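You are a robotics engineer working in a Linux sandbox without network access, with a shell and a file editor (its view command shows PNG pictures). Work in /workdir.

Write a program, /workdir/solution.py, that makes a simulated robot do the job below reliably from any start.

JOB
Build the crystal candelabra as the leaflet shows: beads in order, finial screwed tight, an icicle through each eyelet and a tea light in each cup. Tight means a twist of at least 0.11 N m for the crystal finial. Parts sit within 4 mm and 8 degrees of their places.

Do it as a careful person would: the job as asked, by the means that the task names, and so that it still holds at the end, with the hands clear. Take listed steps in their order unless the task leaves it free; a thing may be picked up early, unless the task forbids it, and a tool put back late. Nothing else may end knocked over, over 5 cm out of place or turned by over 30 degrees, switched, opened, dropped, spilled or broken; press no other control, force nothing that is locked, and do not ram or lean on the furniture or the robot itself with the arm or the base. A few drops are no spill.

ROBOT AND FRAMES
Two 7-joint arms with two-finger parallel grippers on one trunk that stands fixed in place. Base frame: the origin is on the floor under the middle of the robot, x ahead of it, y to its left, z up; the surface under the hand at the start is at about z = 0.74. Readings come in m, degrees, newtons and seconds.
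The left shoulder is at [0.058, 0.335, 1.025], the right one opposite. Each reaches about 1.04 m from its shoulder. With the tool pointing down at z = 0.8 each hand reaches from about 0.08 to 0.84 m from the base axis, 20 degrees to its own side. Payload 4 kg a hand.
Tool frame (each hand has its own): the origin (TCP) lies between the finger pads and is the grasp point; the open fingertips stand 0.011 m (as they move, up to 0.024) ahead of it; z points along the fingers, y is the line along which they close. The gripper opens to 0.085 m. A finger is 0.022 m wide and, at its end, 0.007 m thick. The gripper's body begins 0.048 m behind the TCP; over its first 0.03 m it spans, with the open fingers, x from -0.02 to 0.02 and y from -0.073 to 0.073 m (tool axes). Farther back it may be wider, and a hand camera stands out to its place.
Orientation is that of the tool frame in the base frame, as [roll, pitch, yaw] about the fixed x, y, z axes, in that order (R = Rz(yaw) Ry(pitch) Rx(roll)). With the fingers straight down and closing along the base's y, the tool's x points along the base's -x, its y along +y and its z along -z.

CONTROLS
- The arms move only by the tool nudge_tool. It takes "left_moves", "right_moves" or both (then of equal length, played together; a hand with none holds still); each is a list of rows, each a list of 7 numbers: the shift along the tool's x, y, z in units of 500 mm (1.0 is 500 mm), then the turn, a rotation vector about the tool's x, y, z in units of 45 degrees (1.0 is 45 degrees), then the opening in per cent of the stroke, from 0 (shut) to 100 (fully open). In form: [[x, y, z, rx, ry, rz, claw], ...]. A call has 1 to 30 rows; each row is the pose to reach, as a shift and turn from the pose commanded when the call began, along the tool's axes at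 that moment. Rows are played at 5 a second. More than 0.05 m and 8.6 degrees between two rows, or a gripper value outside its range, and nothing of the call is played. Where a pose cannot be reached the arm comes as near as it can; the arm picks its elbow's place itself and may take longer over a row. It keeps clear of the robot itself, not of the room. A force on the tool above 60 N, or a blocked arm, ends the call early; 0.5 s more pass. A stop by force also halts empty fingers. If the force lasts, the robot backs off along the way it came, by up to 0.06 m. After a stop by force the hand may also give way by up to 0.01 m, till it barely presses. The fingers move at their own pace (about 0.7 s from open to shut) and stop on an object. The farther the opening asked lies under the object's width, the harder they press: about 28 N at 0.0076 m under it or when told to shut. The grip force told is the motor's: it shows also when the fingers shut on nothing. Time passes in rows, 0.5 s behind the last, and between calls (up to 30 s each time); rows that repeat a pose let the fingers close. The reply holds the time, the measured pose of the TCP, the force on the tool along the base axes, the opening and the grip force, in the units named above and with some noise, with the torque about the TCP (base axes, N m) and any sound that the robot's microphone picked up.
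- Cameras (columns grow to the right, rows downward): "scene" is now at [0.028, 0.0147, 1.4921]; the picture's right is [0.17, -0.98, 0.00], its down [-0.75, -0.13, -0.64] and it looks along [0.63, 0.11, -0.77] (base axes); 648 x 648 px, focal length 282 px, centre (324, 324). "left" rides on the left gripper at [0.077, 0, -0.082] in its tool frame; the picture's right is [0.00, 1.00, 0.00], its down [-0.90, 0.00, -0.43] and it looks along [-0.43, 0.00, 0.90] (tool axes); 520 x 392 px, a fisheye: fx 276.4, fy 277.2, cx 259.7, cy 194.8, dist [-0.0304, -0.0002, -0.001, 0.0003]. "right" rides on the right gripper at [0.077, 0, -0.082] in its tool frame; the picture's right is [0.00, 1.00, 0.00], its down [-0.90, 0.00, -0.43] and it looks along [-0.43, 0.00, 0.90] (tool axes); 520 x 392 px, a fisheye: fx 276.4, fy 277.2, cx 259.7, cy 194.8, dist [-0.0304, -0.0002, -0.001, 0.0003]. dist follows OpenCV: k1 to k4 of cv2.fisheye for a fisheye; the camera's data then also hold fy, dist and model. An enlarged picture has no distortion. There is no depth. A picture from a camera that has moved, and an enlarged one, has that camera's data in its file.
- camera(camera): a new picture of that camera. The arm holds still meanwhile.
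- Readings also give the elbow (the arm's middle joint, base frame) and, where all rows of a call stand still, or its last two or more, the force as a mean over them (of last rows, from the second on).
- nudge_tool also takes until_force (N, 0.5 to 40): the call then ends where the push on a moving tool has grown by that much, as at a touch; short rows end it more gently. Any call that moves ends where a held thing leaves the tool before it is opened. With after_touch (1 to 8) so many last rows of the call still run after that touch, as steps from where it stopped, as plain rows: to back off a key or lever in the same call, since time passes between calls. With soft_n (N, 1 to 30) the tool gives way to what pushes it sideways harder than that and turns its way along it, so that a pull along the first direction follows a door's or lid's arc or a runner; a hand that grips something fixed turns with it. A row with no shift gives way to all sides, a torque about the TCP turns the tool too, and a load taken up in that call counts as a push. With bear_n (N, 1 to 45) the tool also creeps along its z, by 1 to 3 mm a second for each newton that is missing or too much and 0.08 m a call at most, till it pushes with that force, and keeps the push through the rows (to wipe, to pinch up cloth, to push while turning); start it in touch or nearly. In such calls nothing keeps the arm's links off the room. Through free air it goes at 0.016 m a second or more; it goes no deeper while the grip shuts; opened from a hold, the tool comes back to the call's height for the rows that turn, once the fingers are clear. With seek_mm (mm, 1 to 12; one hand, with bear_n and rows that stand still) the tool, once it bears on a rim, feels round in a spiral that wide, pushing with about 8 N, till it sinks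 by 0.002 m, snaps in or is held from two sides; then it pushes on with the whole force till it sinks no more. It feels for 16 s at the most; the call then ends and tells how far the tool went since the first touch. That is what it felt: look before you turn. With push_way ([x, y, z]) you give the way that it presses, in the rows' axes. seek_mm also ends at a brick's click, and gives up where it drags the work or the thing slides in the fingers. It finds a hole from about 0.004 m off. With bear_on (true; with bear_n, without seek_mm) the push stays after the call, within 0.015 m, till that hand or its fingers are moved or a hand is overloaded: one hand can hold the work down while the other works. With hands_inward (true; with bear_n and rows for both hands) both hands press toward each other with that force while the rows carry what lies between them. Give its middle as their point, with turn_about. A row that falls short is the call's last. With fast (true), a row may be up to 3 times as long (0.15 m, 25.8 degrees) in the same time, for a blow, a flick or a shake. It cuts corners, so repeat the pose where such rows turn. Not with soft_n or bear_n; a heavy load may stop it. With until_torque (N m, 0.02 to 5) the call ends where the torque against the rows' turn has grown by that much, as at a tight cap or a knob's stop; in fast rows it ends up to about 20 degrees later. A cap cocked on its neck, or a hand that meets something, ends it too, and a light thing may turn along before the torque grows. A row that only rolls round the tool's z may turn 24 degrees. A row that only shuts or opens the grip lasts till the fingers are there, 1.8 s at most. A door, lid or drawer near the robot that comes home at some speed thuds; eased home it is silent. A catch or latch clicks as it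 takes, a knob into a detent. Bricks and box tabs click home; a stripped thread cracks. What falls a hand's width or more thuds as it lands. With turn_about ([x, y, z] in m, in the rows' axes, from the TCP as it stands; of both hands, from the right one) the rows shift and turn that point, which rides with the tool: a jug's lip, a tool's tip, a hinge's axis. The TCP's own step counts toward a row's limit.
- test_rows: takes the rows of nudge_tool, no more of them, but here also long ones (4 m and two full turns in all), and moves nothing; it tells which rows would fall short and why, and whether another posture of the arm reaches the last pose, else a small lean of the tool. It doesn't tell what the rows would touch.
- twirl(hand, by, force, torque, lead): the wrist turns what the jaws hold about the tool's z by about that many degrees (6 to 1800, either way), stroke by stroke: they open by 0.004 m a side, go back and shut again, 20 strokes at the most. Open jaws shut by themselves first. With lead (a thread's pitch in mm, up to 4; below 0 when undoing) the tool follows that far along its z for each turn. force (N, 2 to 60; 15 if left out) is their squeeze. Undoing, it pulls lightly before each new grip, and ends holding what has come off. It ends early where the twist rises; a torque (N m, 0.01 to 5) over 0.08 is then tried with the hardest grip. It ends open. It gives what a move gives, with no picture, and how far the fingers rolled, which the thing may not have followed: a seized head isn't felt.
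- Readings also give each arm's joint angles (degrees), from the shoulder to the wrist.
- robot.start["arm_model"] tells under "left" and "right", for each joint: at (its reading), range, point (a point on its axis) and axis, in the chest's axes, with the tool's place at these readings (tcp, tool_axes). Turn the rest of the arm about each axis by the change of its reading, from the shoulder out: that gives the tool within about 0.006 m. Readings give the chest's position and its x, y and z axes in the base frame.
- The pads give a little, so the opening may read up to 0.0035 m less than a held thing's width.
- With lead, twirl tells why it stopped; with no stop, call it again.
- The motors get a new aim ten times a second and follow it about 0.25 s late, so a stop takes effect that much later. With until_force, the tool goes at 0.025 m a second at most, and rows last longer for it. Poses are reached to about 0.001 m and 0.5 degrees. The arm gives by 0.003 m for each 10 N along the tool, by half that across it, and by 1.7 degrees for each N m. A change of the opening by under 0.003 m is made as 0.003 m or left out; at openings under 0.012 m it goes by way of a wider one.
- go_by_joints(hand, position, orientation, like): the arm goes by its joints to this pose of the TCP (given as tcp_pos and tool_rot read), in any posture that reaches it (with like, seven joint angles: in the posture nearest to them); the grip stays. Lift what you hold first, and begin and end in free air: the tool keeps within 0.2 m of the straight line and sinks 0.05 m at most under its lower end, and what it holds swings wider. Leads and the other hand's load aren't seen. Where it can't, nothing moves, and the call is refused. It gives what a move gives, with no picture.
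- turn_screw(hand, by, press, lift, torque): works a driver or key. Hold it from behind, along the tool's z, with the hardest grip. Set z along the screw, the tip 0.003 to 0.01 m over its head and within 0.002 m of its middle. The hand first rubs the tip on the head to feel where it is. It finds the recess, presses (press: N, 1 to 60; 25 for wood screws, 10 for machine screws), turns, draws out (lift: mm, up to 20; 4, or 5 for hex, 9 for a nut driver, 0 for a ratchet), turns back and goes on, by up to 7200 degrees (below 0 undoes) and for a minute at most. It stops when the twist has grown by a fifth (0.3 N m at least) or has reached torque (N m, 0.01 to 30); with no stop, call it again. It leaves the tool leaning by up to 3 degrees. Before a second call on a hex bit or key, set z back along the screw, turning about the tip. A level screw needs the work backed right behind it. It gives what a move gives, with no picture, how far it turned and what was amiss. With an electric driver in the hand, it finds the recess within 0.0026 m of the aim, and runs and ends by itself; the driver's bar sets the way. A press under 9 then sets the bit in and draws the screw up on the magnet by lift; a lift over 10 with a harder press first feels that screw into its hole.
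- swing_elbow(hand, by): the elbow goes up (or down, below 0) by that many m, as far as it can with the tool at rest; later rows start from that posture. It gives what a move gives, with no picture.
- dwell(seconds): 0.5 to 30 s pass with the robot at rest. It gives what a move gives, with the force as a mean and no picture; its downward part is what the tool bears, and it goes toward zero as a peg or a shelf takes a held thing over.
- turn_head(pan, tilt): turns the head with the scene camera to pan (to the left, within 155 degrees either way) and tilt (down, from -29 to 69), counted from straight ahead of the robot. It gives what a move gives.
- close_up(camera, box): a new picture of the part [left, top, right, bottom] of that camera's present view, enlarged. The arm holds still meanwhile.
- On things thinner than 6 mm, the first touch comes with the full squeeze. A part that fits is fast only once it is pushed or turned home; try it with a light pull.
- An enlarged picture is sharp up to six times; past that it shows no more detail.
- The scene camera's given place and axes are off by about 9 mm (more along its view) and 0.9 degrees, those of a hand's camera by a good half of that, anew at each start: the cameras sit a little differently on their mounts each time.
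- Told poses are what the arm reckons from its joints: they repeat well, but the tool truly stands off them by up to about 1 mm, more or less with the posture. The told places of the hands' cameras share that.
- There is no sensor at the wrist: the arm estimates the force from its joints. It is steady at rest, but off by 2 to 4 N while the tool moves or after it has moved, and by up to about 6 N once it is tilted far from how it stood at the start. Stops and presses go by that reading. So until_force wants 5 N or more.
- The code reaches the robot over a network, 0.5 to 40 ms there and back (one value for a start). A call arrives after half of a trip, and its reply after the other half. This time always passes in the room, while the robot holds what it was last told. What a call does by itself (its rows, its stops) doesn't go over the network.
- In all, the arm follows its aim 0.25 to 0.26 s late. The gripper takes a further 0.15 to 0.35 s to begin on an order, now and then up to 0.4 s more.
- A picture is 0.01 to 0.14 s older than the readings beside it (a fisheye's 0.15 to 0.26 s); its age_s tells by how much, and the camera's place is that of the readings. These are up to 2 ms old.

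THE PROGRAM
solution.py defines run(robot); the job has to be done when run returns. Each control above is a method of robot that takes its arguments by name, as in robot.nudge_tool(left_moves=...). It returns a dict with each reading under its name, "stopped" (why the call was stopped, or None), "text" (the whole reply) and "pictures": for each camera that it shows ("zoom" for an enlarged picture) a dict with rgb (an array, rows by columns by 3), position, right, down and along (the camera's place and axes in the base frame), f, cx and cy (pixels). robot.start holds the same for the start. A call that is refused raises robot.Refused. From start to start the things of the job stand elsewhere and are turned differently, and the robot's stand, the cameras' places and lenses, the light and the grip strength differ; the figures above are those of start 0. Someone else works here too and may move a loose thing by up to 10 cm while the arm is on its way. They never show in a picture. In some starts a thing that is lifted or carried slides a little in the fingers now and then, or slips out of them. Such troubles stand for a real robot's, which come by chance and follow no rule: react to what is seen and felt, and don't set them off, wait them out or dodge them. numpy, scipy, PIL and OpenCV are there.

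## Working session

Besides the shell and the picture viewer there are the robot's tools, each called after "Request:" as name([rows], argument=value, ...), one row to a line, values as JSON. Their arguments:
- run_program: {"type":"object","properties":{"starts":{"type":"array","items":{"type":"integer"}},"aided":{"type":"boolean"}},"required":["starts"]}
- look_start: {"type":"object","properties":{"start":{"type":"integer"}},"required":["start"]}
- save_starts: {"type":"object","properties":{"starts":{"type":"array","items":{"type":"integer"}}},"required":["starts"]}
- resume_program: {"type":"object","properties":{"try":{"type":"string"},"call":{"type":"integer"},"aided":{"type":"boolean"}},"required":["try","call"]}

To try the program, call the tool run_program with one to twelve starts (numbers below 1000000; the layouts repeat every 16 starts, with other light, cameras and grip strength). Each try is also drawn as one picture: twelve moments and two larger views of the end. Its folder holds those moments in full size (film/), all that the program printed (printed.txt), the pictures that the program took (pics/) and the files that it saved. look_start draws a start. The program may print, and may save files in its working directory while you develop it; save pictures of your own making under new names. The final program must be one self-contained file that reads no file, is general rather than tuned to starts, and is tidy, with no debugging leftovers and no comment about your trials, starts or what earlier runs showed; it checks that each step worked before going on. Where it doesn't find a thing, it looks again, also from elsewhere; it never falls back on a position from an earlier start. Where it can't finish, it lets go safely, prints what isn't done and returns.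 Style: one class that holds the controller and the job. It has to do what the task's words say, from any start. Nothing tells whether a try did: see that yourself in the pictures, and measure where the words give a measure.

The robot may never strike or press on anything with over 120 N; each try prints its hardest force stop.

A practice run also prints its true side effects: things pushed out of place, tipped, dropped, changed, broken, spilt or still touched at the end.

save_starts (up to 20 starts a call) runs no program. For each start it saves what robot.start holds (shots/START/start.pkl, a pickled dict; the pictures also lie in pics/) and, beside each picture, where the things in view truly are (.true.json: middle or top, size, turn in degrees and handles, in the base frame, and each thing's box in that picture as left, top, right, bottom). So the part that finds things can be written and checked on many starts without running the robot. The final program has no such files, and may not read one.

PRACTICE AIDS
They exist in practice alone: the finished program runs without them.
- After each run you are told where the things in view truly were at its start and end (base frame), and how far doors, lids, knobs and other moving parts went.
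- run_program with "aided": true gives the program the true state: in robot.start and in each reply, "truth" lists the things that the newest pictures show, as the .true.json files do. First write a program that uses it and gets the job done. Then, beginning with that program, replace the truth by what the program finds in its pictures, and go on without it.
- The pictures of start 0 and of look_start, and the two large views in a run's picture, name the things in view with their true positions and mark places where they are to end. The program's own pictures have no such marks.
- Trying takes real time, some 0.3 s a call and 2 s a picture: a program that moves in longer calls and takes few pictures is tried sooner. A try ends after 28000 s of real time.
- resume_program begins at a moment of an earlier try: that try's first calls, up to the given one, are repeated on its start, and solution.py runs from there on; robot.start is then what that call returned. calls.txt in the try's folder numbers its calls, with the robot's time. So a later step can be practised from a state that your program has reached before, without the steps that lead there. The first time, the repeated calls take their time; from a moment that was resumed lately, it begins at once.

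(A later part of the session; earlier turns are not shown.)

```bash
cd /workdir; ls; ls runs | tail -20; wc -l src/*.py; cat solution.py; cat dev/final.sh; cat dev/build.sh
```

```text
all_scene.png
dev
m.jpg
m2.jpg
o1.txt
o2.txt
pics
runs
shots
solution.py
src
start0
024_start72
028_start2003
028_start2009
028_start2010
028_start2011
028_start2013
028_start68
029_start71
029_start74
029_start78
029_start80
029_start83
029_start84
030_start101
030_start102
030_start104
030_start105
030_start97
030_start98
031_start71
   106 src/a_geometry.py
   185 src/b_shapes.py
   236 src/c_vision.py
   302 src/c_wsearch.py
   249 src/d_arm.py
   406 src/e_control.py
   522 src/f_job.py
  2006 total
import sys
sys.path.insert(0,'/workdir/dev')
from drop import *
Drop.TODO=[('icicle',.06),('icicle',.14),('icicle',.2),('icicle',.26)]
def run(robot): go(robot,'/workdir/runs/029_start71/ck494.pkl',Drop)
#!/bin/bash
cd /workdir; bash dev/build.sh; { cat dev/core.py; printf '\n\ndef run(robot):\n    Candelabra(robot).run()\n'; } > solution.py
#!/bin/bash
cd /workdir; cat src/*.py > dev/core.py
```

```bash
cd /workdir; cat src/f_job.py | head -420
```

```text
    # ---- planning

    def effort(self, hand, tools, kind, floor):
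        """The strain of tool poses, more where they failed before, infinite under a floor or the other hand's berth."""
        lowest = (tools[..., 2, :3] @ box_corners(padded_hand(girth(kind))[:2]).T).min(-1) + tools[..., 2, 3]
        aside = SIDE[hand] * tools[..., 1, 3] + min(0.52, abs(self.berth(OTHER[hand])[1]))
        wrist = aside - SIDE[hand] * 0.4 * tools[..., 1, 2]
        again = sum(np.linalg.norm((tools - T) * [1, 1, 1, 15], axis=(-2, -1)) < 0.7 for T in self.tried)
        return strain(hand, tools, (lowest > floor + MM) & (aside > 0.23) & (wrist > 0.18)) + again

    def clear(self, path, width, cloud):
        return all(self.room(T, padded_hand(width), cloud, 2 * MM) > MM for T in path)

    def passes(self, hand, T, rise, width, opening, cloud):
        """Whether the open hand gets to a grip and away again."""
        lifted, back = way_out(hand, T, rise)
        return (self.clear([T], width, cloud) and self.clear([T, back], width + opening, cloud)
                and self.clear(glide(T, lifted, 0.012) + glide(lifted, back, 0.015), width + opening, cloud)
                and ease(hand, np.array([lifted, back])).min() > 0)

    def plan(self, item, goals, entry=0.0, hands=SIDE, things=None, gape=GAPE):
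        """The cheapest hand, grip and tool poses that take a part to one of the goals, or None."""
        kind, width, rise = item.kind, girth(item.kind), rise_of(item)
        others = without(self.things() if things is None else things, item)
        tilt = abs(wrap(tilt_of(item), 180 if kind in EITHER_END else 360))
        options = [grip for grip in grips(kind) if abs(abs(grip.pitch) - tilt) < 55 and (tilt > 30 or not grip.short)
                   and (kind != "finial" or not entry or grip.pitch == 0 and abs(grip.T[0, 3]) < MM)]
        if not (options and len(goals)):
            return None
        entry = SPIKE if hangs(thing(kind, goals[0])) else entry
        ends = [item.T, upturned(item)] if kind in EITHER_END else [item.T]
        starts = np.concatenate([spins(kind, T, 15 if gape == GAPE else 4) for T in ends])
        frames = np.array([grip.T for grip in options])[:, None]
        drops = [entry and max(grip.short, entry - grip.free) for grip in options]
        picks, places = starts @ frames, goals @ frames
        places[..., 2, 3] += np.array(drops)[:, None]
        own = np.array([grip.cost + (drop / 0.035) ** 2 + (entry and grip.pitch > 30)
                        for grip, drop in zip(options, drops)])
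        movable = cloud_of([other for other in others if other.kind in BANDS and not among(other, self.parts())])
        floor = floor_under(cloud_of([item])[1:], self.mat).min()
        best = SimpleNamespace(cost=np.inf)
        for hand in hands:
            cloud = self.obstacles(hand, others)
            turning = np.linalg.norm(picks[..., :3, :3] - self.tool(hand)[:3, :3], axis=(-2, -1))
            pick_costs = self.effort(hand, picks, kind, floor) + turning * (0.6 if len(hands) == 1 else 0.05)
            reluctance = 0.3 * (hand in self.parked) + 0.7 * self.failures[hand]
            place_costs = self.effort(hand, places, kind, MAT_TOP) + reluctance
            bounds, tried = own + pick_costs.min(1) + place_costs.min(1), Counter()

            def crowding(T):
                return 1.5 * (1 - gap_to(T, padded_hand(width + gape), movable, 7 * MM) / (7 * MM))

            def at_pick(T):
                if not self.passes(hand, T, rise, width, gape, cloud):
                    return np.inf
                part = shape(kind).cloud
                box, carried = np.array([[part.min(0), part.max(0)]]), way_out(hand, T, rise)[1] @ inverse(T) @ item.T
                return crowding(T) if gap_to(carried, box, cloud, 3 * MM) > 2 * MM else np.inf

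            def at_place(T):
                above = shifted(T, UP * max(0.02, entry - drops[i] + 0.012))
                fits = (self.passes(hand, T, 0.02, width, RELEASE, cloud) and ease(hand, above) > 0
                        and self.clear(glide(T, above, 0.015), width, cloud))
                return crowding(T) if fits else np.inf

            for i in np.argsort(bounds):
                if bounds[i] >= best.cost - 0.1:
                    break
                tried[options[i].pitch, options[i].lift] += 1
                if tried[options[i].pitch, options[i].lift] > 2 and (len(hands) > 1 or best.cost < np.inf):
                    continue
                pick, cost = cheapest(picks[i], own[i] + pick_costs[i], at_pick, best.cost - place_costs[i].min())
                if pick is not None:
                    twist = np.abs(posture(hand, places[i]).joints[6] - posture(hand, pick).joints[6]) / 400
                    place, cost = cheapest(places[i], cost + place_costs[i] + twist, at_place, best.cost)
                    if place is not None:
                        best = SimpleNamespace(cost=cost, hand=hand, grip=options[i], gape=gape, pick=pick, place=place,
                                               drop=drops[i])
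        return best if best.cost < np.inf else None

    def final_plan(self, item, others):
        """A plan that takes a part to its place, among others and what will be built by then."""
        parts = dict(self.built)
        for step in self.steps_left():
            seat = parts[step.host].T @ step.T
            if step.kind == item.kind:
                return self.plan(item, spins(item.kind, seat), step.entry, things=[*parts.values(), *others])
            parts[step.number] = thing(step.kind, seat)
        return None

    def free_spots(self, item):
        """Roomy places on the mat, first those that the hand on the side of a part or of its rack can reach."""
        grid = apply(self.mat, list(product(np.arange(-0.135, 0.136, 0.015), np.arange(-0.345, 0.346, 0.015), [0])))
        home = self.icicle_rack() if item.kind == "icicle" else item
        hand = "left" if apply(inverse(self.mat), middle(home))[1] > 0.05 else "right"
        reach = np.array([[pose(spot + UP * 0.1, tool_turn(azimuth)) for azimuth in (0, 180)] for spot in grid])
        gap = cKDTree(cloud_of(without(self.things(), item))[:, :2]).query(grid[:, :2])[0] - shape(item.kind).radius
        worth = np.minimum(gap, 0.05) - 0.03 * np.linalg.norm((grid - middle(home))[:, :2], axis=1)
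        worth += self.effort(hand, reach, item.kind, MAT_TOP).min(1) < 1.5
        usable = (gap > 0.008) & ((np.linalg.norm((grid - middle(item))[:, :2], axis=1) > 0.05) | (tilt_of(item) > 7))
        while usable.any():
            spot = grid[usable][np.argmax(worth[usable])]
            usable &= np.linalg.norm(grid - spot, axis=1) > 0.05
            yield spot

    def icicle_rack(self):
        return next(item for item in self.scenery if item.kind == "icicle rack")

    def standing(self, item):
        """Goals that stand a part up where it can be taken to its place: on the mat, or an icicle in its rack."""
        others = without(self.scenery + self.loose, item)
        if item.kind == "icicle":
            holes = [hole for hole in holes_of(self.icicle_rack()) if not overlaps(hole, self.loose, 5 * MM)]
            return np.array([T for hole in holes for T in spins("icicle", hole.T)])
        plans = ((spot, self.final_plan(thing(item.kind, pose(spot)), others)) for spot in self.free_spots(item))
        spots = (spot for spot, plan in plans if plan is not None and plan.cost < AWKWARD)
        return np.array([T for spot in islice(spots, 4) for T in spins(item.kind, pose(spot))])

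    def lying(self, item, tilt, further):
        """Goals that lay a part on the mat at a tilt, from where it can be taken to further goals or to its place."""
        others, goals = without(self.scenery + self.loose, item), []
        for count, spot in enumerate(self.free_spots(item), 1):
            for yaw in range(0, 360, 45):
                laid = thing(item.kind, shifted(template(item.kind, tilt, yaw)[0], spot))
                if np.linalg.norm(middle(laid) - middle(item)) < 0.05 and angle(laid.T[:3, 2], item.T[:3, 2]) < 15:
                    continue
                plan = (self.plan(laid, further, things=others + self.parts()) if len(further)
                        else self.final_plan(laid, others))
                if plan is not None and plan.cost < AWKWARD:
                    goals += list(spins(item.kind, laid.T)[::12])
            if len(goals) > (16 if count < 10 else 4):
                break
        return np.array(goals)

    # ---- handling

    def measure(self, item, views):
        """Where a loose part is seen to be, close to where it was."""
        others = around_of(item, self.things())
        seen = fit(item, views, others, 3 * MM, stiffness=UPRIGHT if hangs(item) else leeway(5 * MM, 10))
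        if item.kind in ROUND:
            seen = find_axis(seen, views, others, 9)
        elif not hangs(item) and item.kind != "crown":
            seen = find_lean(seen, views, others)
        if seen.score < 0.28:
            self.refuted.append(item)
            raise Trouble(f"the {item.kind} is not where it was")
        return stood_up(seen) if tilt_of(seen) < 7 and item.kind != "crown" else seen

    def take(self, item, goals, entry, plan):
        """Picks a part up for one of the goals; gives the final plan, or None if a close look spoils it."""
        hand, kind, rise = plan.hand, item.kind, rise_of(item)
        self.park(OTHER[hand])
        self.failures[hand] += 1
        self.tried.append(plan.pick)
        self.opening[hand] = girth(kind) + plan.gape
        views = self.look_twice(hand, way_out(hand, plan.pick, rise)[1], middle(item), shape(kind).radius,
                                around_of(item, self.things()))
        meant = self.tried.pop()
        seen = self.measure(item, views)
        item.T = settled(seen, self.mat).T
        plan = self.plan(item, goals, entry, [hand], gape=plan.gape)
        if plan is None:
            self.tried.append(meant)
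            return None
        self.tried += [plan.pick, plan.place]
        lifted, back = way_out(hand, plan.pick, rise)
        self.travel(hand, back)
        self.move(hand, shifted(plan.pick, UP * 0.02) if rise > 0.02 else lifted, until_force=9)
        again = fit(seen, [self.look(hand, middle(item), shape(kind).radius + 0.012)], around_of(item, self.things()),
                    stiffness=leeway([3 * MM, 3 * MM, 0.1 * MM], [0.1, 0.1, 3]))
        slip = (middle(again) - middle(seen)) * [1, 1, 0]
        if again.count > 20 and again.score < 0.25 or np.linalg.norm(slip) > 4 * MM:
            raise Trouble(f"the {kind} is not where it was")
        self.move(hand, shifted(plan.pick, slip), 0.004, until_force=9)
        self.set_opening(hand, girth(kind) - SQUEEZE)
        if not -3.5 * MM < self.width(hand) - girth(kind) < 3.5 * MM:
            raise Trouble(f"the {kind} is not between the fingers")
        if (plan.pick @ inverse(plan.grip.T))[:3, 2] @ again.T[:3, 2] < 0:
            again.T = upturned(again)
        self.lift(hand, item, centred(kind, inverse(self.tool(hand)) @ again.T), girth(kind))
        return plan

    def lift(self, hand, item, grip, width):
        """Takes up the part that the fingers have shut on."""
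        self.loose = without(self.loose, item)
        self.held = SimpleNamespace(kind=item.kind, hand=hand, grip=grip, width=width, source=self.tool(hand),
                                    rise=rise_of(item))
        lifted, back = way_out(hand, self.tool(hand), self.held.rise)
        self.play(hand, glide(self.tool(hand), lifted, 0.01) + glide(lifted, back, 0.02))

    def check_grip(self):
        """Measures how the held part sits in the fingers."""
        hand, T = self.held.hand, self.tool(self.held.hand)
        item, = self.in_hand(T)
        views = [self.look(hand, middle(item), shape(item.kind).radius + 0.012)]
        seen = fit(item, views, stiffness=leeway(MM, [1, 4, 1], T[:3, :3]))
        slid = fit(item, views, (), 4 * MM, stiffness=leeway([4 * MM, MM, 5 * MM], [1, 15, 1], T[:3, :3]))
        if slid.score > seen.score + 0.065 + 3 / (1 + seen.count):
            seen = slid
        if seen.score < 0.28:
            raise Trouble(f"the {item.kind} is not seen in the fingers")
        self.held.grip = inverse(T) @ (find_tip(seen, views[0], T[:3, 1]) if item.kind == "icicle" else seen).T

    def aim(self, seat):
        """The tool pose that puts the held part at a seat with the least turn."""
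        hand, kind = self.held.hand, self.held.kind
        part = self.tool(hand) @ self.held.grip
        R = squared(seat, part)[:3, :3] if kind == "crown" else swing(part[:3, 2], seat[:3, 2]) @ part[:3, :3]
        goal = pose(seat[:3, 3], R) @ inverse(self.held.grip)
        if self.room(goal, hand_boxes(girth(kind)), self.obstacles(hand), MM) < -2.5 * MM:
            raise Trouble(f"the {kind} has slid too far in the fingers")
        return goal

    def line_up(self, seat, height):
        """Brings the held part, as it truly sits in the fingers, over a seat; gives the tool pose at the seat."""
        for _ in range(3):
            self.travel(self.held.hand, shifted(self.aim(seat), UP * height))
            self.check_grip()
            goal = self.aim(seat)
            if self.is_at(self.held.hand, shifted(goal, UP * height), 3 * MM, 5):
                return goal
        raise Trouble(f"the {self.held.kind} does not keep still in the fingers")

    def lower(self, goal, start):
        """Lowers the held part from a height over its goal, slowly at both ends; gives the height that is left."""
        hand = self.held.hand
        heights = [start]
        while heights[-1] > -MM:
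            heights.append(heights[-1] - (1.5 if heights[-1] > start - 0.012 or heights[-1] < 0.008 else 4.5) * MM)
        for part in (heights[:2] + heights[1:2], heights[2:]):
            if self.play(hand, [shifted(goal, UP * max(height, -MM)) for height in part], until_force=6):
                break
        return self.tool(hand)[2, 3] - goal[2, 3]

    def let_go(self):
        """Opens the fingers a little and draws the hand back; gives the part that it held."""
        hand = self.held.hand
        item, = self.in_hand(self.tool(hand))
        self.held = None
        self.set_opening(hand, max(girth(item.kind), self.width(hand) - 2 * MM) + RELEASE)
        self.withdraw(hand)
        return item

    def come_over(self, hand, T):
        lifted, back = way_out(hand, T)
        self.travel(hand, back)
        self.move(hand, lifted, until_force=9)

    def withdraw(self, hand):
        lifted, back = way_out(hand, self.tool(hand))
        self.play(hand, glide(self.tool(hand), lifted, 0.007) + glide(lifted, back, 0.02))

    def set_down(self, plan):
        """Puts the held part on the mat or in its rack."""
        hand, seat = self.held.hand, plan.place @ inverse(plan.grip.T)
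        rise = rise_of(thing(self.held.kind, seat)) - plan.drop
        self.travel(hand, way_out(hand, plan.place, rise)[1])
        if self.lower(self.line_up(seat, rise), rise - 4 * MM) > SEATED:
            raise Trouble(f"the spot for the {self.held.kind} is not free")
        self.loose.append(settled(self.let_go(), self.mat, plan.drop + SEATED))
        del self.tried[-2:]
        self.failures[hand] -= 1

    def move_to(self, item, goals):
        """Moves a part to one of some goals, if need be with the fingers barely open."""
        for gape in (GAPE, NARROW):
            plan = self.plan(item, goals, gape=gape)
            if plan := plan and self.take(item, goals, 0.0, plan):
                self.set_down(plan)
                return True
        return False

    def shift(self, item):
        """Moves a part to a free spot, as near to upright as can be; tells whether it could be moved at all."""
        goals, tilt = self.standing(item), round(tilt_of(item))
        if self.move_to(item, goals):
            return True
        for stage in [stage for stage in STAGES.get(item.kind, ()) if stage < tilt - 15] + [tilt] * (tilt > 40):
            goals = self.lying(item, stage, goals)
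            if self.move_to(item, goals):
                if stage != tilt:
                    self.recover()
                return True
        return False

    def rough_plan(self, item):
        """The cheapest way to get the fingers round a part and bring it to a free spot as it lies, or None."""
        (picks, widths), spots = rough_grips(item), list(self.free_spots(item))
        foot = np.r_[middle(item)[:2], cloud_of([item])[1:, 2].min()]
        moves = np.array([pose(spot, about_z(yaw)) @ pose(-foot) for spot in spots for yaw in range(0, 360, 30)])
        best = SimpleNamespace(cost=np.inf)
        for hand in SIDE if spots else ():
            cloud = self.obstacles(hand, without(self.things(), item))
            costs = self.effort(hand, picks, item.kind, TABLE_TOP) + widths / 0.03
            i, cost = cheapest(range(len(picks)), costs, lambda i: cost_unless(
                self.passes(hand, picks[i], 0.02, widths[i], RELEASE, cloud)), best.cost)
            if i is not None:
                costs = cost + self.effort(hand, moves @ picks[i], item.kind, MAT_TOP) + np.arange(len(moves)) / 48
                place, cost = cheapest(moves @ picks[i], costs, lambda T: cost_unless(
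                    self.passes(hand, T, 0.02, widths[i], GAPE, cloud)), best.cost)
                if place is not None:
                    best = SimpleNamespace(cost=cost, hand=hand, pick=picks[i], place=place, width=widths[i])
        return best if best.cost < np.inf else None

    def pull_out(self, item):
        """Takes a part in any way that the fingers fit round it, lays it down in the open and looks how it lies."""
        plan = None if hangs(item) else self.rough_plan(item)
        if plan is None:
            return False
        hand = plan.hand
        self.park(OTHER[hand])
        self.tried.append(plan.pick)
        self.opening[hand] = plan.width + RELEASE
        self.come_over(hand, plan.pick)
        self.move(hand, plan.pick, 0.004, until_force=9)
        self.set_opening(hand, min(plan.width, girth(item.kind)) - 2 * SQUEEZE)
        self.lift(hand, item, inverse(self.tool(hand)) @ item.T, self.opening[hand] + 6 * MM)
        self.come_over(hand, plan.place)
        self.lower(plan.place, 0.016)
        self.loose.append(self.let_go())
        self.recover()
        return True

    def make_way(self, item):
        """Moves a part that cannot be taken as it is needed, or else what lies next to it."""
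        def shift_beside(gap):
            beside = around_of(item, self.loose, gap)
            return any(map(self.shift, sorted(beside, key=lambda other: np.linalg.norm(middle(other) - middle(item)))))

        if not (self.shift(item) or shift_beside(0.03) or self.pull_out(item) or shift_beside(0.06)):
            self.refuted.append(item)
            raise Trouble(f"the {item.kind} cannot be reached", PATIENCE / 4)

    def fetch(self, step):
        """Picks up a part for a step."""
        goals = spins(step.kind, self.built[step.host].T @ step.T)
        for attempt in range(6):
            parts = [item for item in self.loose if item.kind == step.kind]
            if not parts:
                raise Trouble(f"no {step.kind} was found", PATIENCE / 2)
            plans = [(item, self.plan(item, goals, step.entry)) for item in parts]
            plans = sorted((pair for pair in plans if pair[1]), key=lambda pair: pair[1].cost)
            if not plans:
                self.make_way(parts[0])
            elif attempt or plans[0][1].cost < AWKWARD or not self.shift(plans[0][0]):
                if plan := self.take(plans[0][0], goals, step.entry, plans[0][1]):
                    return plan
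        raise Trouble(f"no {step.kind} could be picked up", PATIENCE / 4)

    def find_seat(self, step, T):
        """Looks from near T at the place where the held part goes in."""
        host = self.built[step.host]
        mouth, radius = apply(host.T @ step.T, UP * step.entry), 0.022 if step.kind == "light" else 0.009
        others = without(self.parts(), host)
        views = self.look_twice(self.held.hand, T, mouth, radius, others)
        for view in views:
            view.held = self.in_hand(view.hands[list(SIDE).index(self.held.hand)][0])
        seen = find_detail(host, views, others, (mouth, radius + 0.02))
        if seen.score < 0.3:
            raise Trouble(f"the place of the {step.kind} is not where it was")
        self.follow(step.host, seen.T)
        return seen.T @ step.T

    def insert(self, step, plan):
        """Brings the held part to its seat and lets go of it."""
        hand, start = plan.hand, step.entry - plan.drop + 5 * MM
        above = shifted(plan.place, UP * (start + 7 * MM))
        self.offer(step, hand, way_out(hand, plan.place)[1])
        for aside in (0, 0, 1.5 * MM, -1.5 * MM):
            seat = shifted(self.find_seat(step, above), UP * plan.drop + unit(np.cross(above[:3, 1], UP)) * aside)
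            goal = self.line_up(seat, start)
            if self.lower(goal, start) < (THREAD + 2.5 * MM if step.number == FINIAL else SEATED):
                self.let_go()
                return
            above = shifted(goal, UP * (start + 7 * MM))
            self.play(hand, glide(self.tool(hand), above, 0.01))
        raise Trouble(f"the {step.kind} does not go in")

    def offer(self, step, hand, T):
        """Notes from where, beside its host, a hand can look at a step's place."""
        self.offered[step.number] = (hand, shifted(T, -self.built[step.host].T[:3, 3]))

    def confirm(self, step):
        """Looks whether a step's part sits in its place, and counts it to the candelabra only if it does."""
        (hand, T), host = self.offered[step.number], self.built[step.host].T
        self.park(OTHER[hand])
        due = self.built[step.number] = thing(step.kind, host @ step.T)
        if step.number == FINIAL and not self.tight:
            due.T = shifted(due.T, UP * max(0.0, THREAD - LEAD * self.screwed / 360))
        others = without(self.parts(), due)
        try:
            views = self.look_twice(hand, shifted(T, host[:3, 3]), middle(due), shape(step.kind).width, others)
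        finally:
            del self.built[step.number]
        if seen := in_place(due, views, others):
            self.built[step.number] = stood_up(seen) if step.kind in ("crown", "cup") else due
        return step.number in self.built

    def stroke(self, hand, T, degrees):
        """Grips the finial at T, turns it while bearing on it, and lets go; gives the twist that it put up."""
        self.move(hand, T)
        self.set_opening(hand, girth("finial") - 1.5 * SQUEEZE)
        if abs(self.width(hand) - girth("finial")) > 4 * MM:
            raise Trouble("the finial is not between the fingers")
        self.roll(hand, degrees, PRESS)
        loaded = self.state[hand + "_torque"][2]
        self.set_opening(hand, girth("finial") + RELEASE)
        self.screwed += degrees
        return loaded - self.state[hand + "_torque"][2]

    def screw_tight(self):
        """Runs the finial down in long strokes and goes on in short ones until its twist is enough again and again."""
        hand, step = self.offered[FINIAL][0], STEPS[FINIAL - 1]
        self.park(OTHER[hand])
        top = apply(self.built[BASE].T @ step.T, UP * (THREAD + BANDS["finial"][3] * MM + fingertip(girth("finial"))))
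        options = np.array([pose(top, tool_turn(azimuth)) for azimuth in range(0, 360, 5)])
        first = options[np.argmin(np.abs(posture(hand, options).joints[6]))] @ pose(R=about_z(-67.5))
```

```bash
cd /workdir; sed -n 420,530p src/f_job.py; cat /tmp/why2.py; cat dev/drop.py; cat dev/full.py; cat dev/ed.py
```

```text
        def at(rolled):
            return first @ pose((0, 0, min(THREAD, LEAD * self.screwed / 360)), about_z(rolled))

        self.opening[hand] = girth("finial") + GAPE
        self.come_over(hand, at(0))
        self.move(hand, at(0), 0.01, until_force=9)
        rolled, last, stiff = 0, self.screwed + 9 * 360, [False]
        while not self.tight and self.screwed < last:
            early = self.screwed + 135 <= 360 * THREAD / LEAD - 45
            degrees = 10 if stiff[-1] else 135 if early else 15
            stiff.append(self.stroke(hand, at(rolled), degrees) > TWIST)
            self.tight = sum(stiff[-3:]) >= (3 if early else 2)
            rewind = (rolled + degrees) * (rolled + degrees >= 135)
            self.roll(hand, -rewind, -PRESS)
            rolled += degrees - rewind
        self.withdraw(hand)
        self.offer(step, hand, self.tool(hand))
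        views = self.look_twice(hand, self.tool(hand), middle(self.built[CROWN]), shape("crown").width, [])
        self.find_candelabra([self.built[BASE].T @ pose(R=about_z(yaw)) for yaw in range(0, -45, -7)], views)
        if not (self.tight and self.confirm(step)):
            self.tight = False
            raise Trouble("the finial does not come tight")

    def clear_round_base(self):
        """Moves away the parts that could not be taken from under the crown."""
        for item in list(self.loose):
            near = np.linalg.norm(middle(item) - self.built[BASE].T[:3, 3]) < 0.17
            if near and item.kind != "crown" and self.final_plan(item, self.scenery) is None:
                self.shift(item)

    def build(self, step):
        """Fetches a step's part, puts it in and looks whether it is there."""
        if step.number == CROWN:
            self.clear_round_base()
        self.insert(step, self.fetch(step))
        if step.number == FINIAL:
            self.screwed = 0
        if not self.confirm(step):
            raise Trouble(f"the {step.kind} is not in its place")
        self.tried, self.failures = [], Counter()

    def free_hands(self):
        """Puts back what is still held, and draws the open hands away from whatever they were at."""
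        held = self.held
        if held is not None and self.width(held.hand) > held.width - 4 * MM:
            lifted, back = way_out(held.hand, held.source, held.rise)
            if not self.is_at(held.hand, held.source, held.rise, 5):
                self.travel(held.hand, back)
            path = glide(self.tool(held.hand), lifted, 0.01) + glide(lifted, held.source, 0.003)
            self.play(held.hand, path, until_force=6)
            self.loose.append(self.let_go())
        self.held = None
        for hand in SIDE.keys() - self.parked:
            if self.tool(hand)[2, 3] < 1.0:
                self.set_opening(hand, max(self.opening[hand], self.width(hand) + RELEASE))
                self.withdraw(hand)

    def recover(self):
        """Frees the hands and looks at everything anew, also from elsewhere while parts are missing."""
        self.free_hands()
        for _ in ELSEWHERE:
            self.make_out(*self.scan_all())
            if not self.missing():
                break

    def inspect(self):
        """Looks the finished candelabra over and strikes off the parts that have left their places."""
        self.inspected = True
        views = self.scan_all()[0]
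        self.find_candelabra([self.built[BASE].T], views)
        for step in STEPS[FINIAL:]:
            part = self.built[step.number]
            if step.host not in self.built:
                del self.built[step.number]
            elif not in_place(part, best_views(views, part, 4), without(self.parts(), part), 2):
                self.confirm(step)
        if self.steps_left():
            raise Trouble(f"a {self.steps_left()[0].kind} has left its place")

    def run(self):
        setbacks = (Trouble, self.robot.Refused, ValueError, LookupError, cv2.error)
        sure, troubles = False, Counter()
        while (self.steps_left() or not self.inspected) and troubles[len(self.built)] < PATIENCE:
            try:
                if not sure:
                    self.recover()
                sure = True
                if FINIAL in self.built and not self.tight:
                    self.screw_tight()
                elif self.steps_left():
                    self.build(self.steps_left()[0])
                else:
                    self.inspect()
            except setbacks as trouble:
                print("Looking again:", trouble)
                sure = False
                troubles[len(self.built)] += getattr(trouble, "weight", 2)
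        for action in (self.free_hands, lambda: self.park("left"), lambda: self.park("right")):
            with suppress(*setbacks):
                action()
        undone = [step.kind for step in self.steps_left()] + ["tightening the finial"] * (not self.tight)
        print("Not done: " + ", ".join(undone) if undone else "The candelabra is built.")
import sys; sys.path.insert(0,'/workdir/dev')
from dry import *
c=Dry(7); vars(c).update(pickle.load(open('/workdir/runs/031_start71/ck807.pkl','rb'))); it=next(i for i in c.loose if i.kind=='icicle')
t=time.time(); picks,widths=rough_grips(it); print(len(picks),time.time()-t,hovering(it,c.mat),apply(it.T,band_of('icicle')),apply(it.T,[0,0,0]))
print(c.rough_plan(it))
spots=list(c.free_spots(it)); foot=np.r_[middle(it)[:2],cloud_of([it])[1:,2].min()]; print(len(spots),foot)
moves=np.array([pose(spot, about_z(yaw)) @ pose(-foot) for spot in spots for yaw in range(0, 360, 30)])
for hand in SIDE:
    cloud=c.obstacles(hand,without(c.things(),it)); costs=c.effort(hand,picks,'icicle',TABLE_TOP)+widths/.03
    i,cost=cheapest(range(len(picks)),costs,lambda i:cost_unless(c.passes(hand,picks[i],.02,widths[i],RELEASE,cloud)),np.inf)
    print(hand,cost,widths[i],picks[i].round(3)); e=c.effort(hand,moves@picks[i],'icicle',MAT_TOP); print(np.isfinite(e).sum(),[round(c.room(T,padded_hand(widths[i]+w),cloud)*1e3,1) for T in (moves@picks[i])[:3] for w in(0,RELEASE,GAPE)])
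# rehearsal: lets parts fall on their way to the seat, forgets them, and lets the job find them again
from full import *
class Drop(Full):
    TODO=[]; budget=None
    def __init__(s,robot):
        super().__init__(robot); s.state.setdefault('arm_model',pickle.load(open('/workdir/shots/2010/start.pkl','rb'))['arm_model']); s.todo=list(s.TODO)
    def call(s,name,**k):
        if s.budget is not None and name=='nudge_tool' and s.held is not None:
            h=s.held.hand; rows=[list(r) for r in k[h+'_moves']]; p=np.zeros(3)
            for i,r in enumerate(rows):
                s.budget-=np.linalg.norm(np.array(r[:3])*.5-p); p=np.array(r[:3])*.5
                if s.budget<0:
                    s.opening[h]=girth(s.held.kind)+RELEASE; rows=(rows+rows[-1:]*3)[:i+3][:30]
                    rows=[r if j<i-1 else r[:6]+[100*s.opening[h]/STROKE] for j,r in enumerate(rows)]
                    s.budget=None; super().call(name,**{h+'_moves':rows}); s.log('DROPPED',s.held.kind,(s.mat[:3,:3].T@(s.tool(h)[:3,3]-s.built[0].T[:3,3])).round(3)); s.held=None
                    raise Trouble('dropped',0)
        return super().call(name,**k)
    def build(s,step):
        if s.todo and s.todo[0][0]==step.kind:
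            steps=[x for x in s.steps_left() if x.kind==step.kind]
            while s.todo and s.todo[0][0]==step.kind:
                st=steps.pop(0); plan=s.fetch(st); s.budget=s.todo.pop(0)[1]
                try: s.insert(st,plan); s.confirm(st)
                except Trouble as t: s.log('PRINT',t)
                s.budget=None; s.tried=[]; s.failures=Counter()
            s.flush('drop'); pickle.dump({k:getattr(s,k) for k in s.KEEP},open(f'dropped{s.n}.pkl','wb')); raise Trouble('dropped',0)
        super().build(step)
from vt import *
import inspect,io
_fit=core.fit
class Full(Dev):
    KEEP=('mat','scenery','built','loose','mount','parked','opening','held','surveys','lens','offered','tried','refuted','screwed','tight','inspected')
    def __init__(s,robot):
        super().__init__(robot); s.ims=[]; s.labels=[]; s.pics=[]; s.sheetno=0
        def fit2(item,views,others=(),*a,**k):
            r=_fit(item,views,others,*a,**k); who=inspect.stack(0)[1].function.replace('find_detail','find_seat')
            if who in('measure','take','check_grip','find_seat','in_place','refit'):
                R=s.tool(s.held.hand)[:3,:3] if who=='check_grip' else np.eye(3)
                d=R.T@(middle(r)-middle(item))*1e3; w=R.T@np.degrees(turn_vector(r.T[:3,:3]@item.T[:3,:3].T))
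                s.log(f'  fit {who} {item.kind} {r.score:.2f} n{r.count} d{d.round(1)} w{w.round(1)}'+(' slid' if who=='check_grip' and a else ''))
                if who=='check_grip' and a and r.score<=s.last+.08: return r
                s.last=r.score
                near=k.get('near'); crop=(near[0],near[1]) if near else (middle(r),shape(r.kind).radius*1.15+.006)
                for v in views[:2] if who!='refit' or r.score>.35 else []:
                    s.ims.append(draw(v,[r],others,size=260,crop=crop)); s.labels.append(f'{s.n} {who} {r.score:.2f}'); v.blurred={}
                s.pics.append(dict(n=s.n,who=who,item=item.T.copy(),kind=item.kind,res=r.T.copy(),others=[(o.kind,o.T.copy()) for o in others],views=[slimj(v) for v in views[:2]],a=a,k=k))
            return r
        core.fit=fit2; core.print=s.say
    def say(s,*a): s.log('PRINT',*a)
    def call(s,name,**k):
        r=super().call(name,**k)
        if r.get('heard'): s.log('HEARD',r['heard'])
        return r
    def flush(s,name):
        if s.ims: sheet(s.ims,6,f's{s.sheetno:02d}_{name}.jpg',s.labels); pickle.dump(s.pics,open(f's{s.sheetno:02d}.pkl','wb')); s.sheetno+=1
        s.ims=[]; s.labels=[]; s.pics=[]
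    def make_out(s,views,spots):
        pickle.dump(dict(views=[slimj(v) for v in views],spots=spots,mat=s.mat,scenery=s.scenery,built=s.built,loose=s.loose),open(f'scan{s.surveys}.pkl','wb'))
        super().make_out(views,spots); s.log('world',' '.join(f'{i.kind}{np.round(middle(i)[:2],3).tolist()}'+(f'@{tilt(i):.0f}' if tilt(i)>1 else '') for i in s.loose+s.parts()[:1]),'missing',dict(s.missing()))
    def inspect(s):
        pickle.dump({k:getattr(s,k) for k in s.KEEP},open(f'ck{s.n}.pkl','wb')); s.log('STEP inspect'); sa=s.scan_all
        def scan():
            v,x=sa(); pickle.dump(dict(views=[slimj(w) for w in v],spots=x,mat=s.mat,scenery=s.scenery,built=s.built,loose=s.loose),open('scan99.pkl','wb')); return v,x
        s.scan_all=scan
        try: super().inspect()
        finally: s.flush('inspect'); s.scan_all=sa
    def measure(s,item,views):
        r=super().measure(item,views); s.log(f'  measured {r.score if hasattr(r,"score") else -1:.2f} tilt {tilt(r):.0f} d{((middle(r)-middle(item))*1e3).round(1)}'); return r
    def take(s,item,goals,entry,plan):
        s.log('take',item.kind,middle(item).round(3),f'tilt {tilt(item):.0f}','seat' if entry else 'aside',plan.hand,plan.grip.pitch,f'{plan.cost:.1f}')
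        p=super().take(item,goals,entry,plan); lean=lambda T:angle(T[:3,2],-UP)
        s.log(' took',p and f'pitch {p.grip.pitch} lift {p.grip.lift} lean {lean(p.pick):.0f},{lean(p.place):.0f} drop {p.drop*1e3:.0f} w {s.state[p.hand+"_grip_width"]} F {s.state[p.hand+"_gripper_force"]}'); return p
    def lower(s,goal,start):
        r=super().lower(goal,start); h=s.held.hand; s.log(f' lower left {r*1e3:.1f} off',((s.tool(h)[:2,3]-goal[:2,3])*1e3).round(1),s.state[h+'_force']); return r
    def stroke(s,hand,T,deg):
        r=super().stroke(hand,T,deg); S=s.state; s.log(f' stroke {s.screwed} twist {r:.2f}',S[hand+'_tcp_pos'],s.trace[-2][3][hand+'_force'],s.trace[-2][3][hand+'_grip_width'],S[hand+'_joint angles'][::6]); return r
    def screw_tight(s):
        pickle.dump({k:getattr(s,k) for k in s.KEEP},open(f'ck{s.n}.pkl','wb')); s.log('STEP screw')
        try: super().screw_tight()
        finally: s.flush('screw')
    def build(s,step):
        pickle.dump({k:getattr(s,k) for k in s.KEEP},open(f'ck{s.n}.pkl','wb')); s.log('STEP',len(s.built),step.kind,f'real {time.time()-s.t0:.0f} cpu {time.process_time():.0f}')
        try: super().build(step)
        finally: s.flush(step.kind)
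def slimj(v):
    d=dict(vars(v)); d['blurred']={}; d['rgb']=cv2.imencode('.jpg',v.rgb,[1,97])[1]; return d
def go(robot,ck=None,cls=Full):
    c=cls(robot)
    try:
        if ck:
            vars(c).update(pickle.load(open(ck,'rb'))); rec=c.recover; c.recover=lambda:setattr(c,'recover',rec)
        c.run()
    except Exception: c.log(traceback.format_exc())
    finally: c.flush('end'); c.dump(); print('built',len(c.built)-1,'calls',c.n)
def sub(f,a,b,n=1):
    s=open(f).read(); assert s.count(a)>=1,(f,a)
    if n==1: assert s.count(a)==1,(f,a,s.count(a))
    open(f,'w').write(s.replace(a,b))
def between(f,a,b,new):
    s=open(f).read(); i=s.index(a); j=s.index(b,i) if b else len(s); open(f,'w').write(s[:i]+new+s[j:])
A,B,C,W,D,E_,F=['src/'+x+'.py' for x in('a_geometry','b_shapes','c_vision','c_wsearch','d_arm','e_control','f_job')]
```

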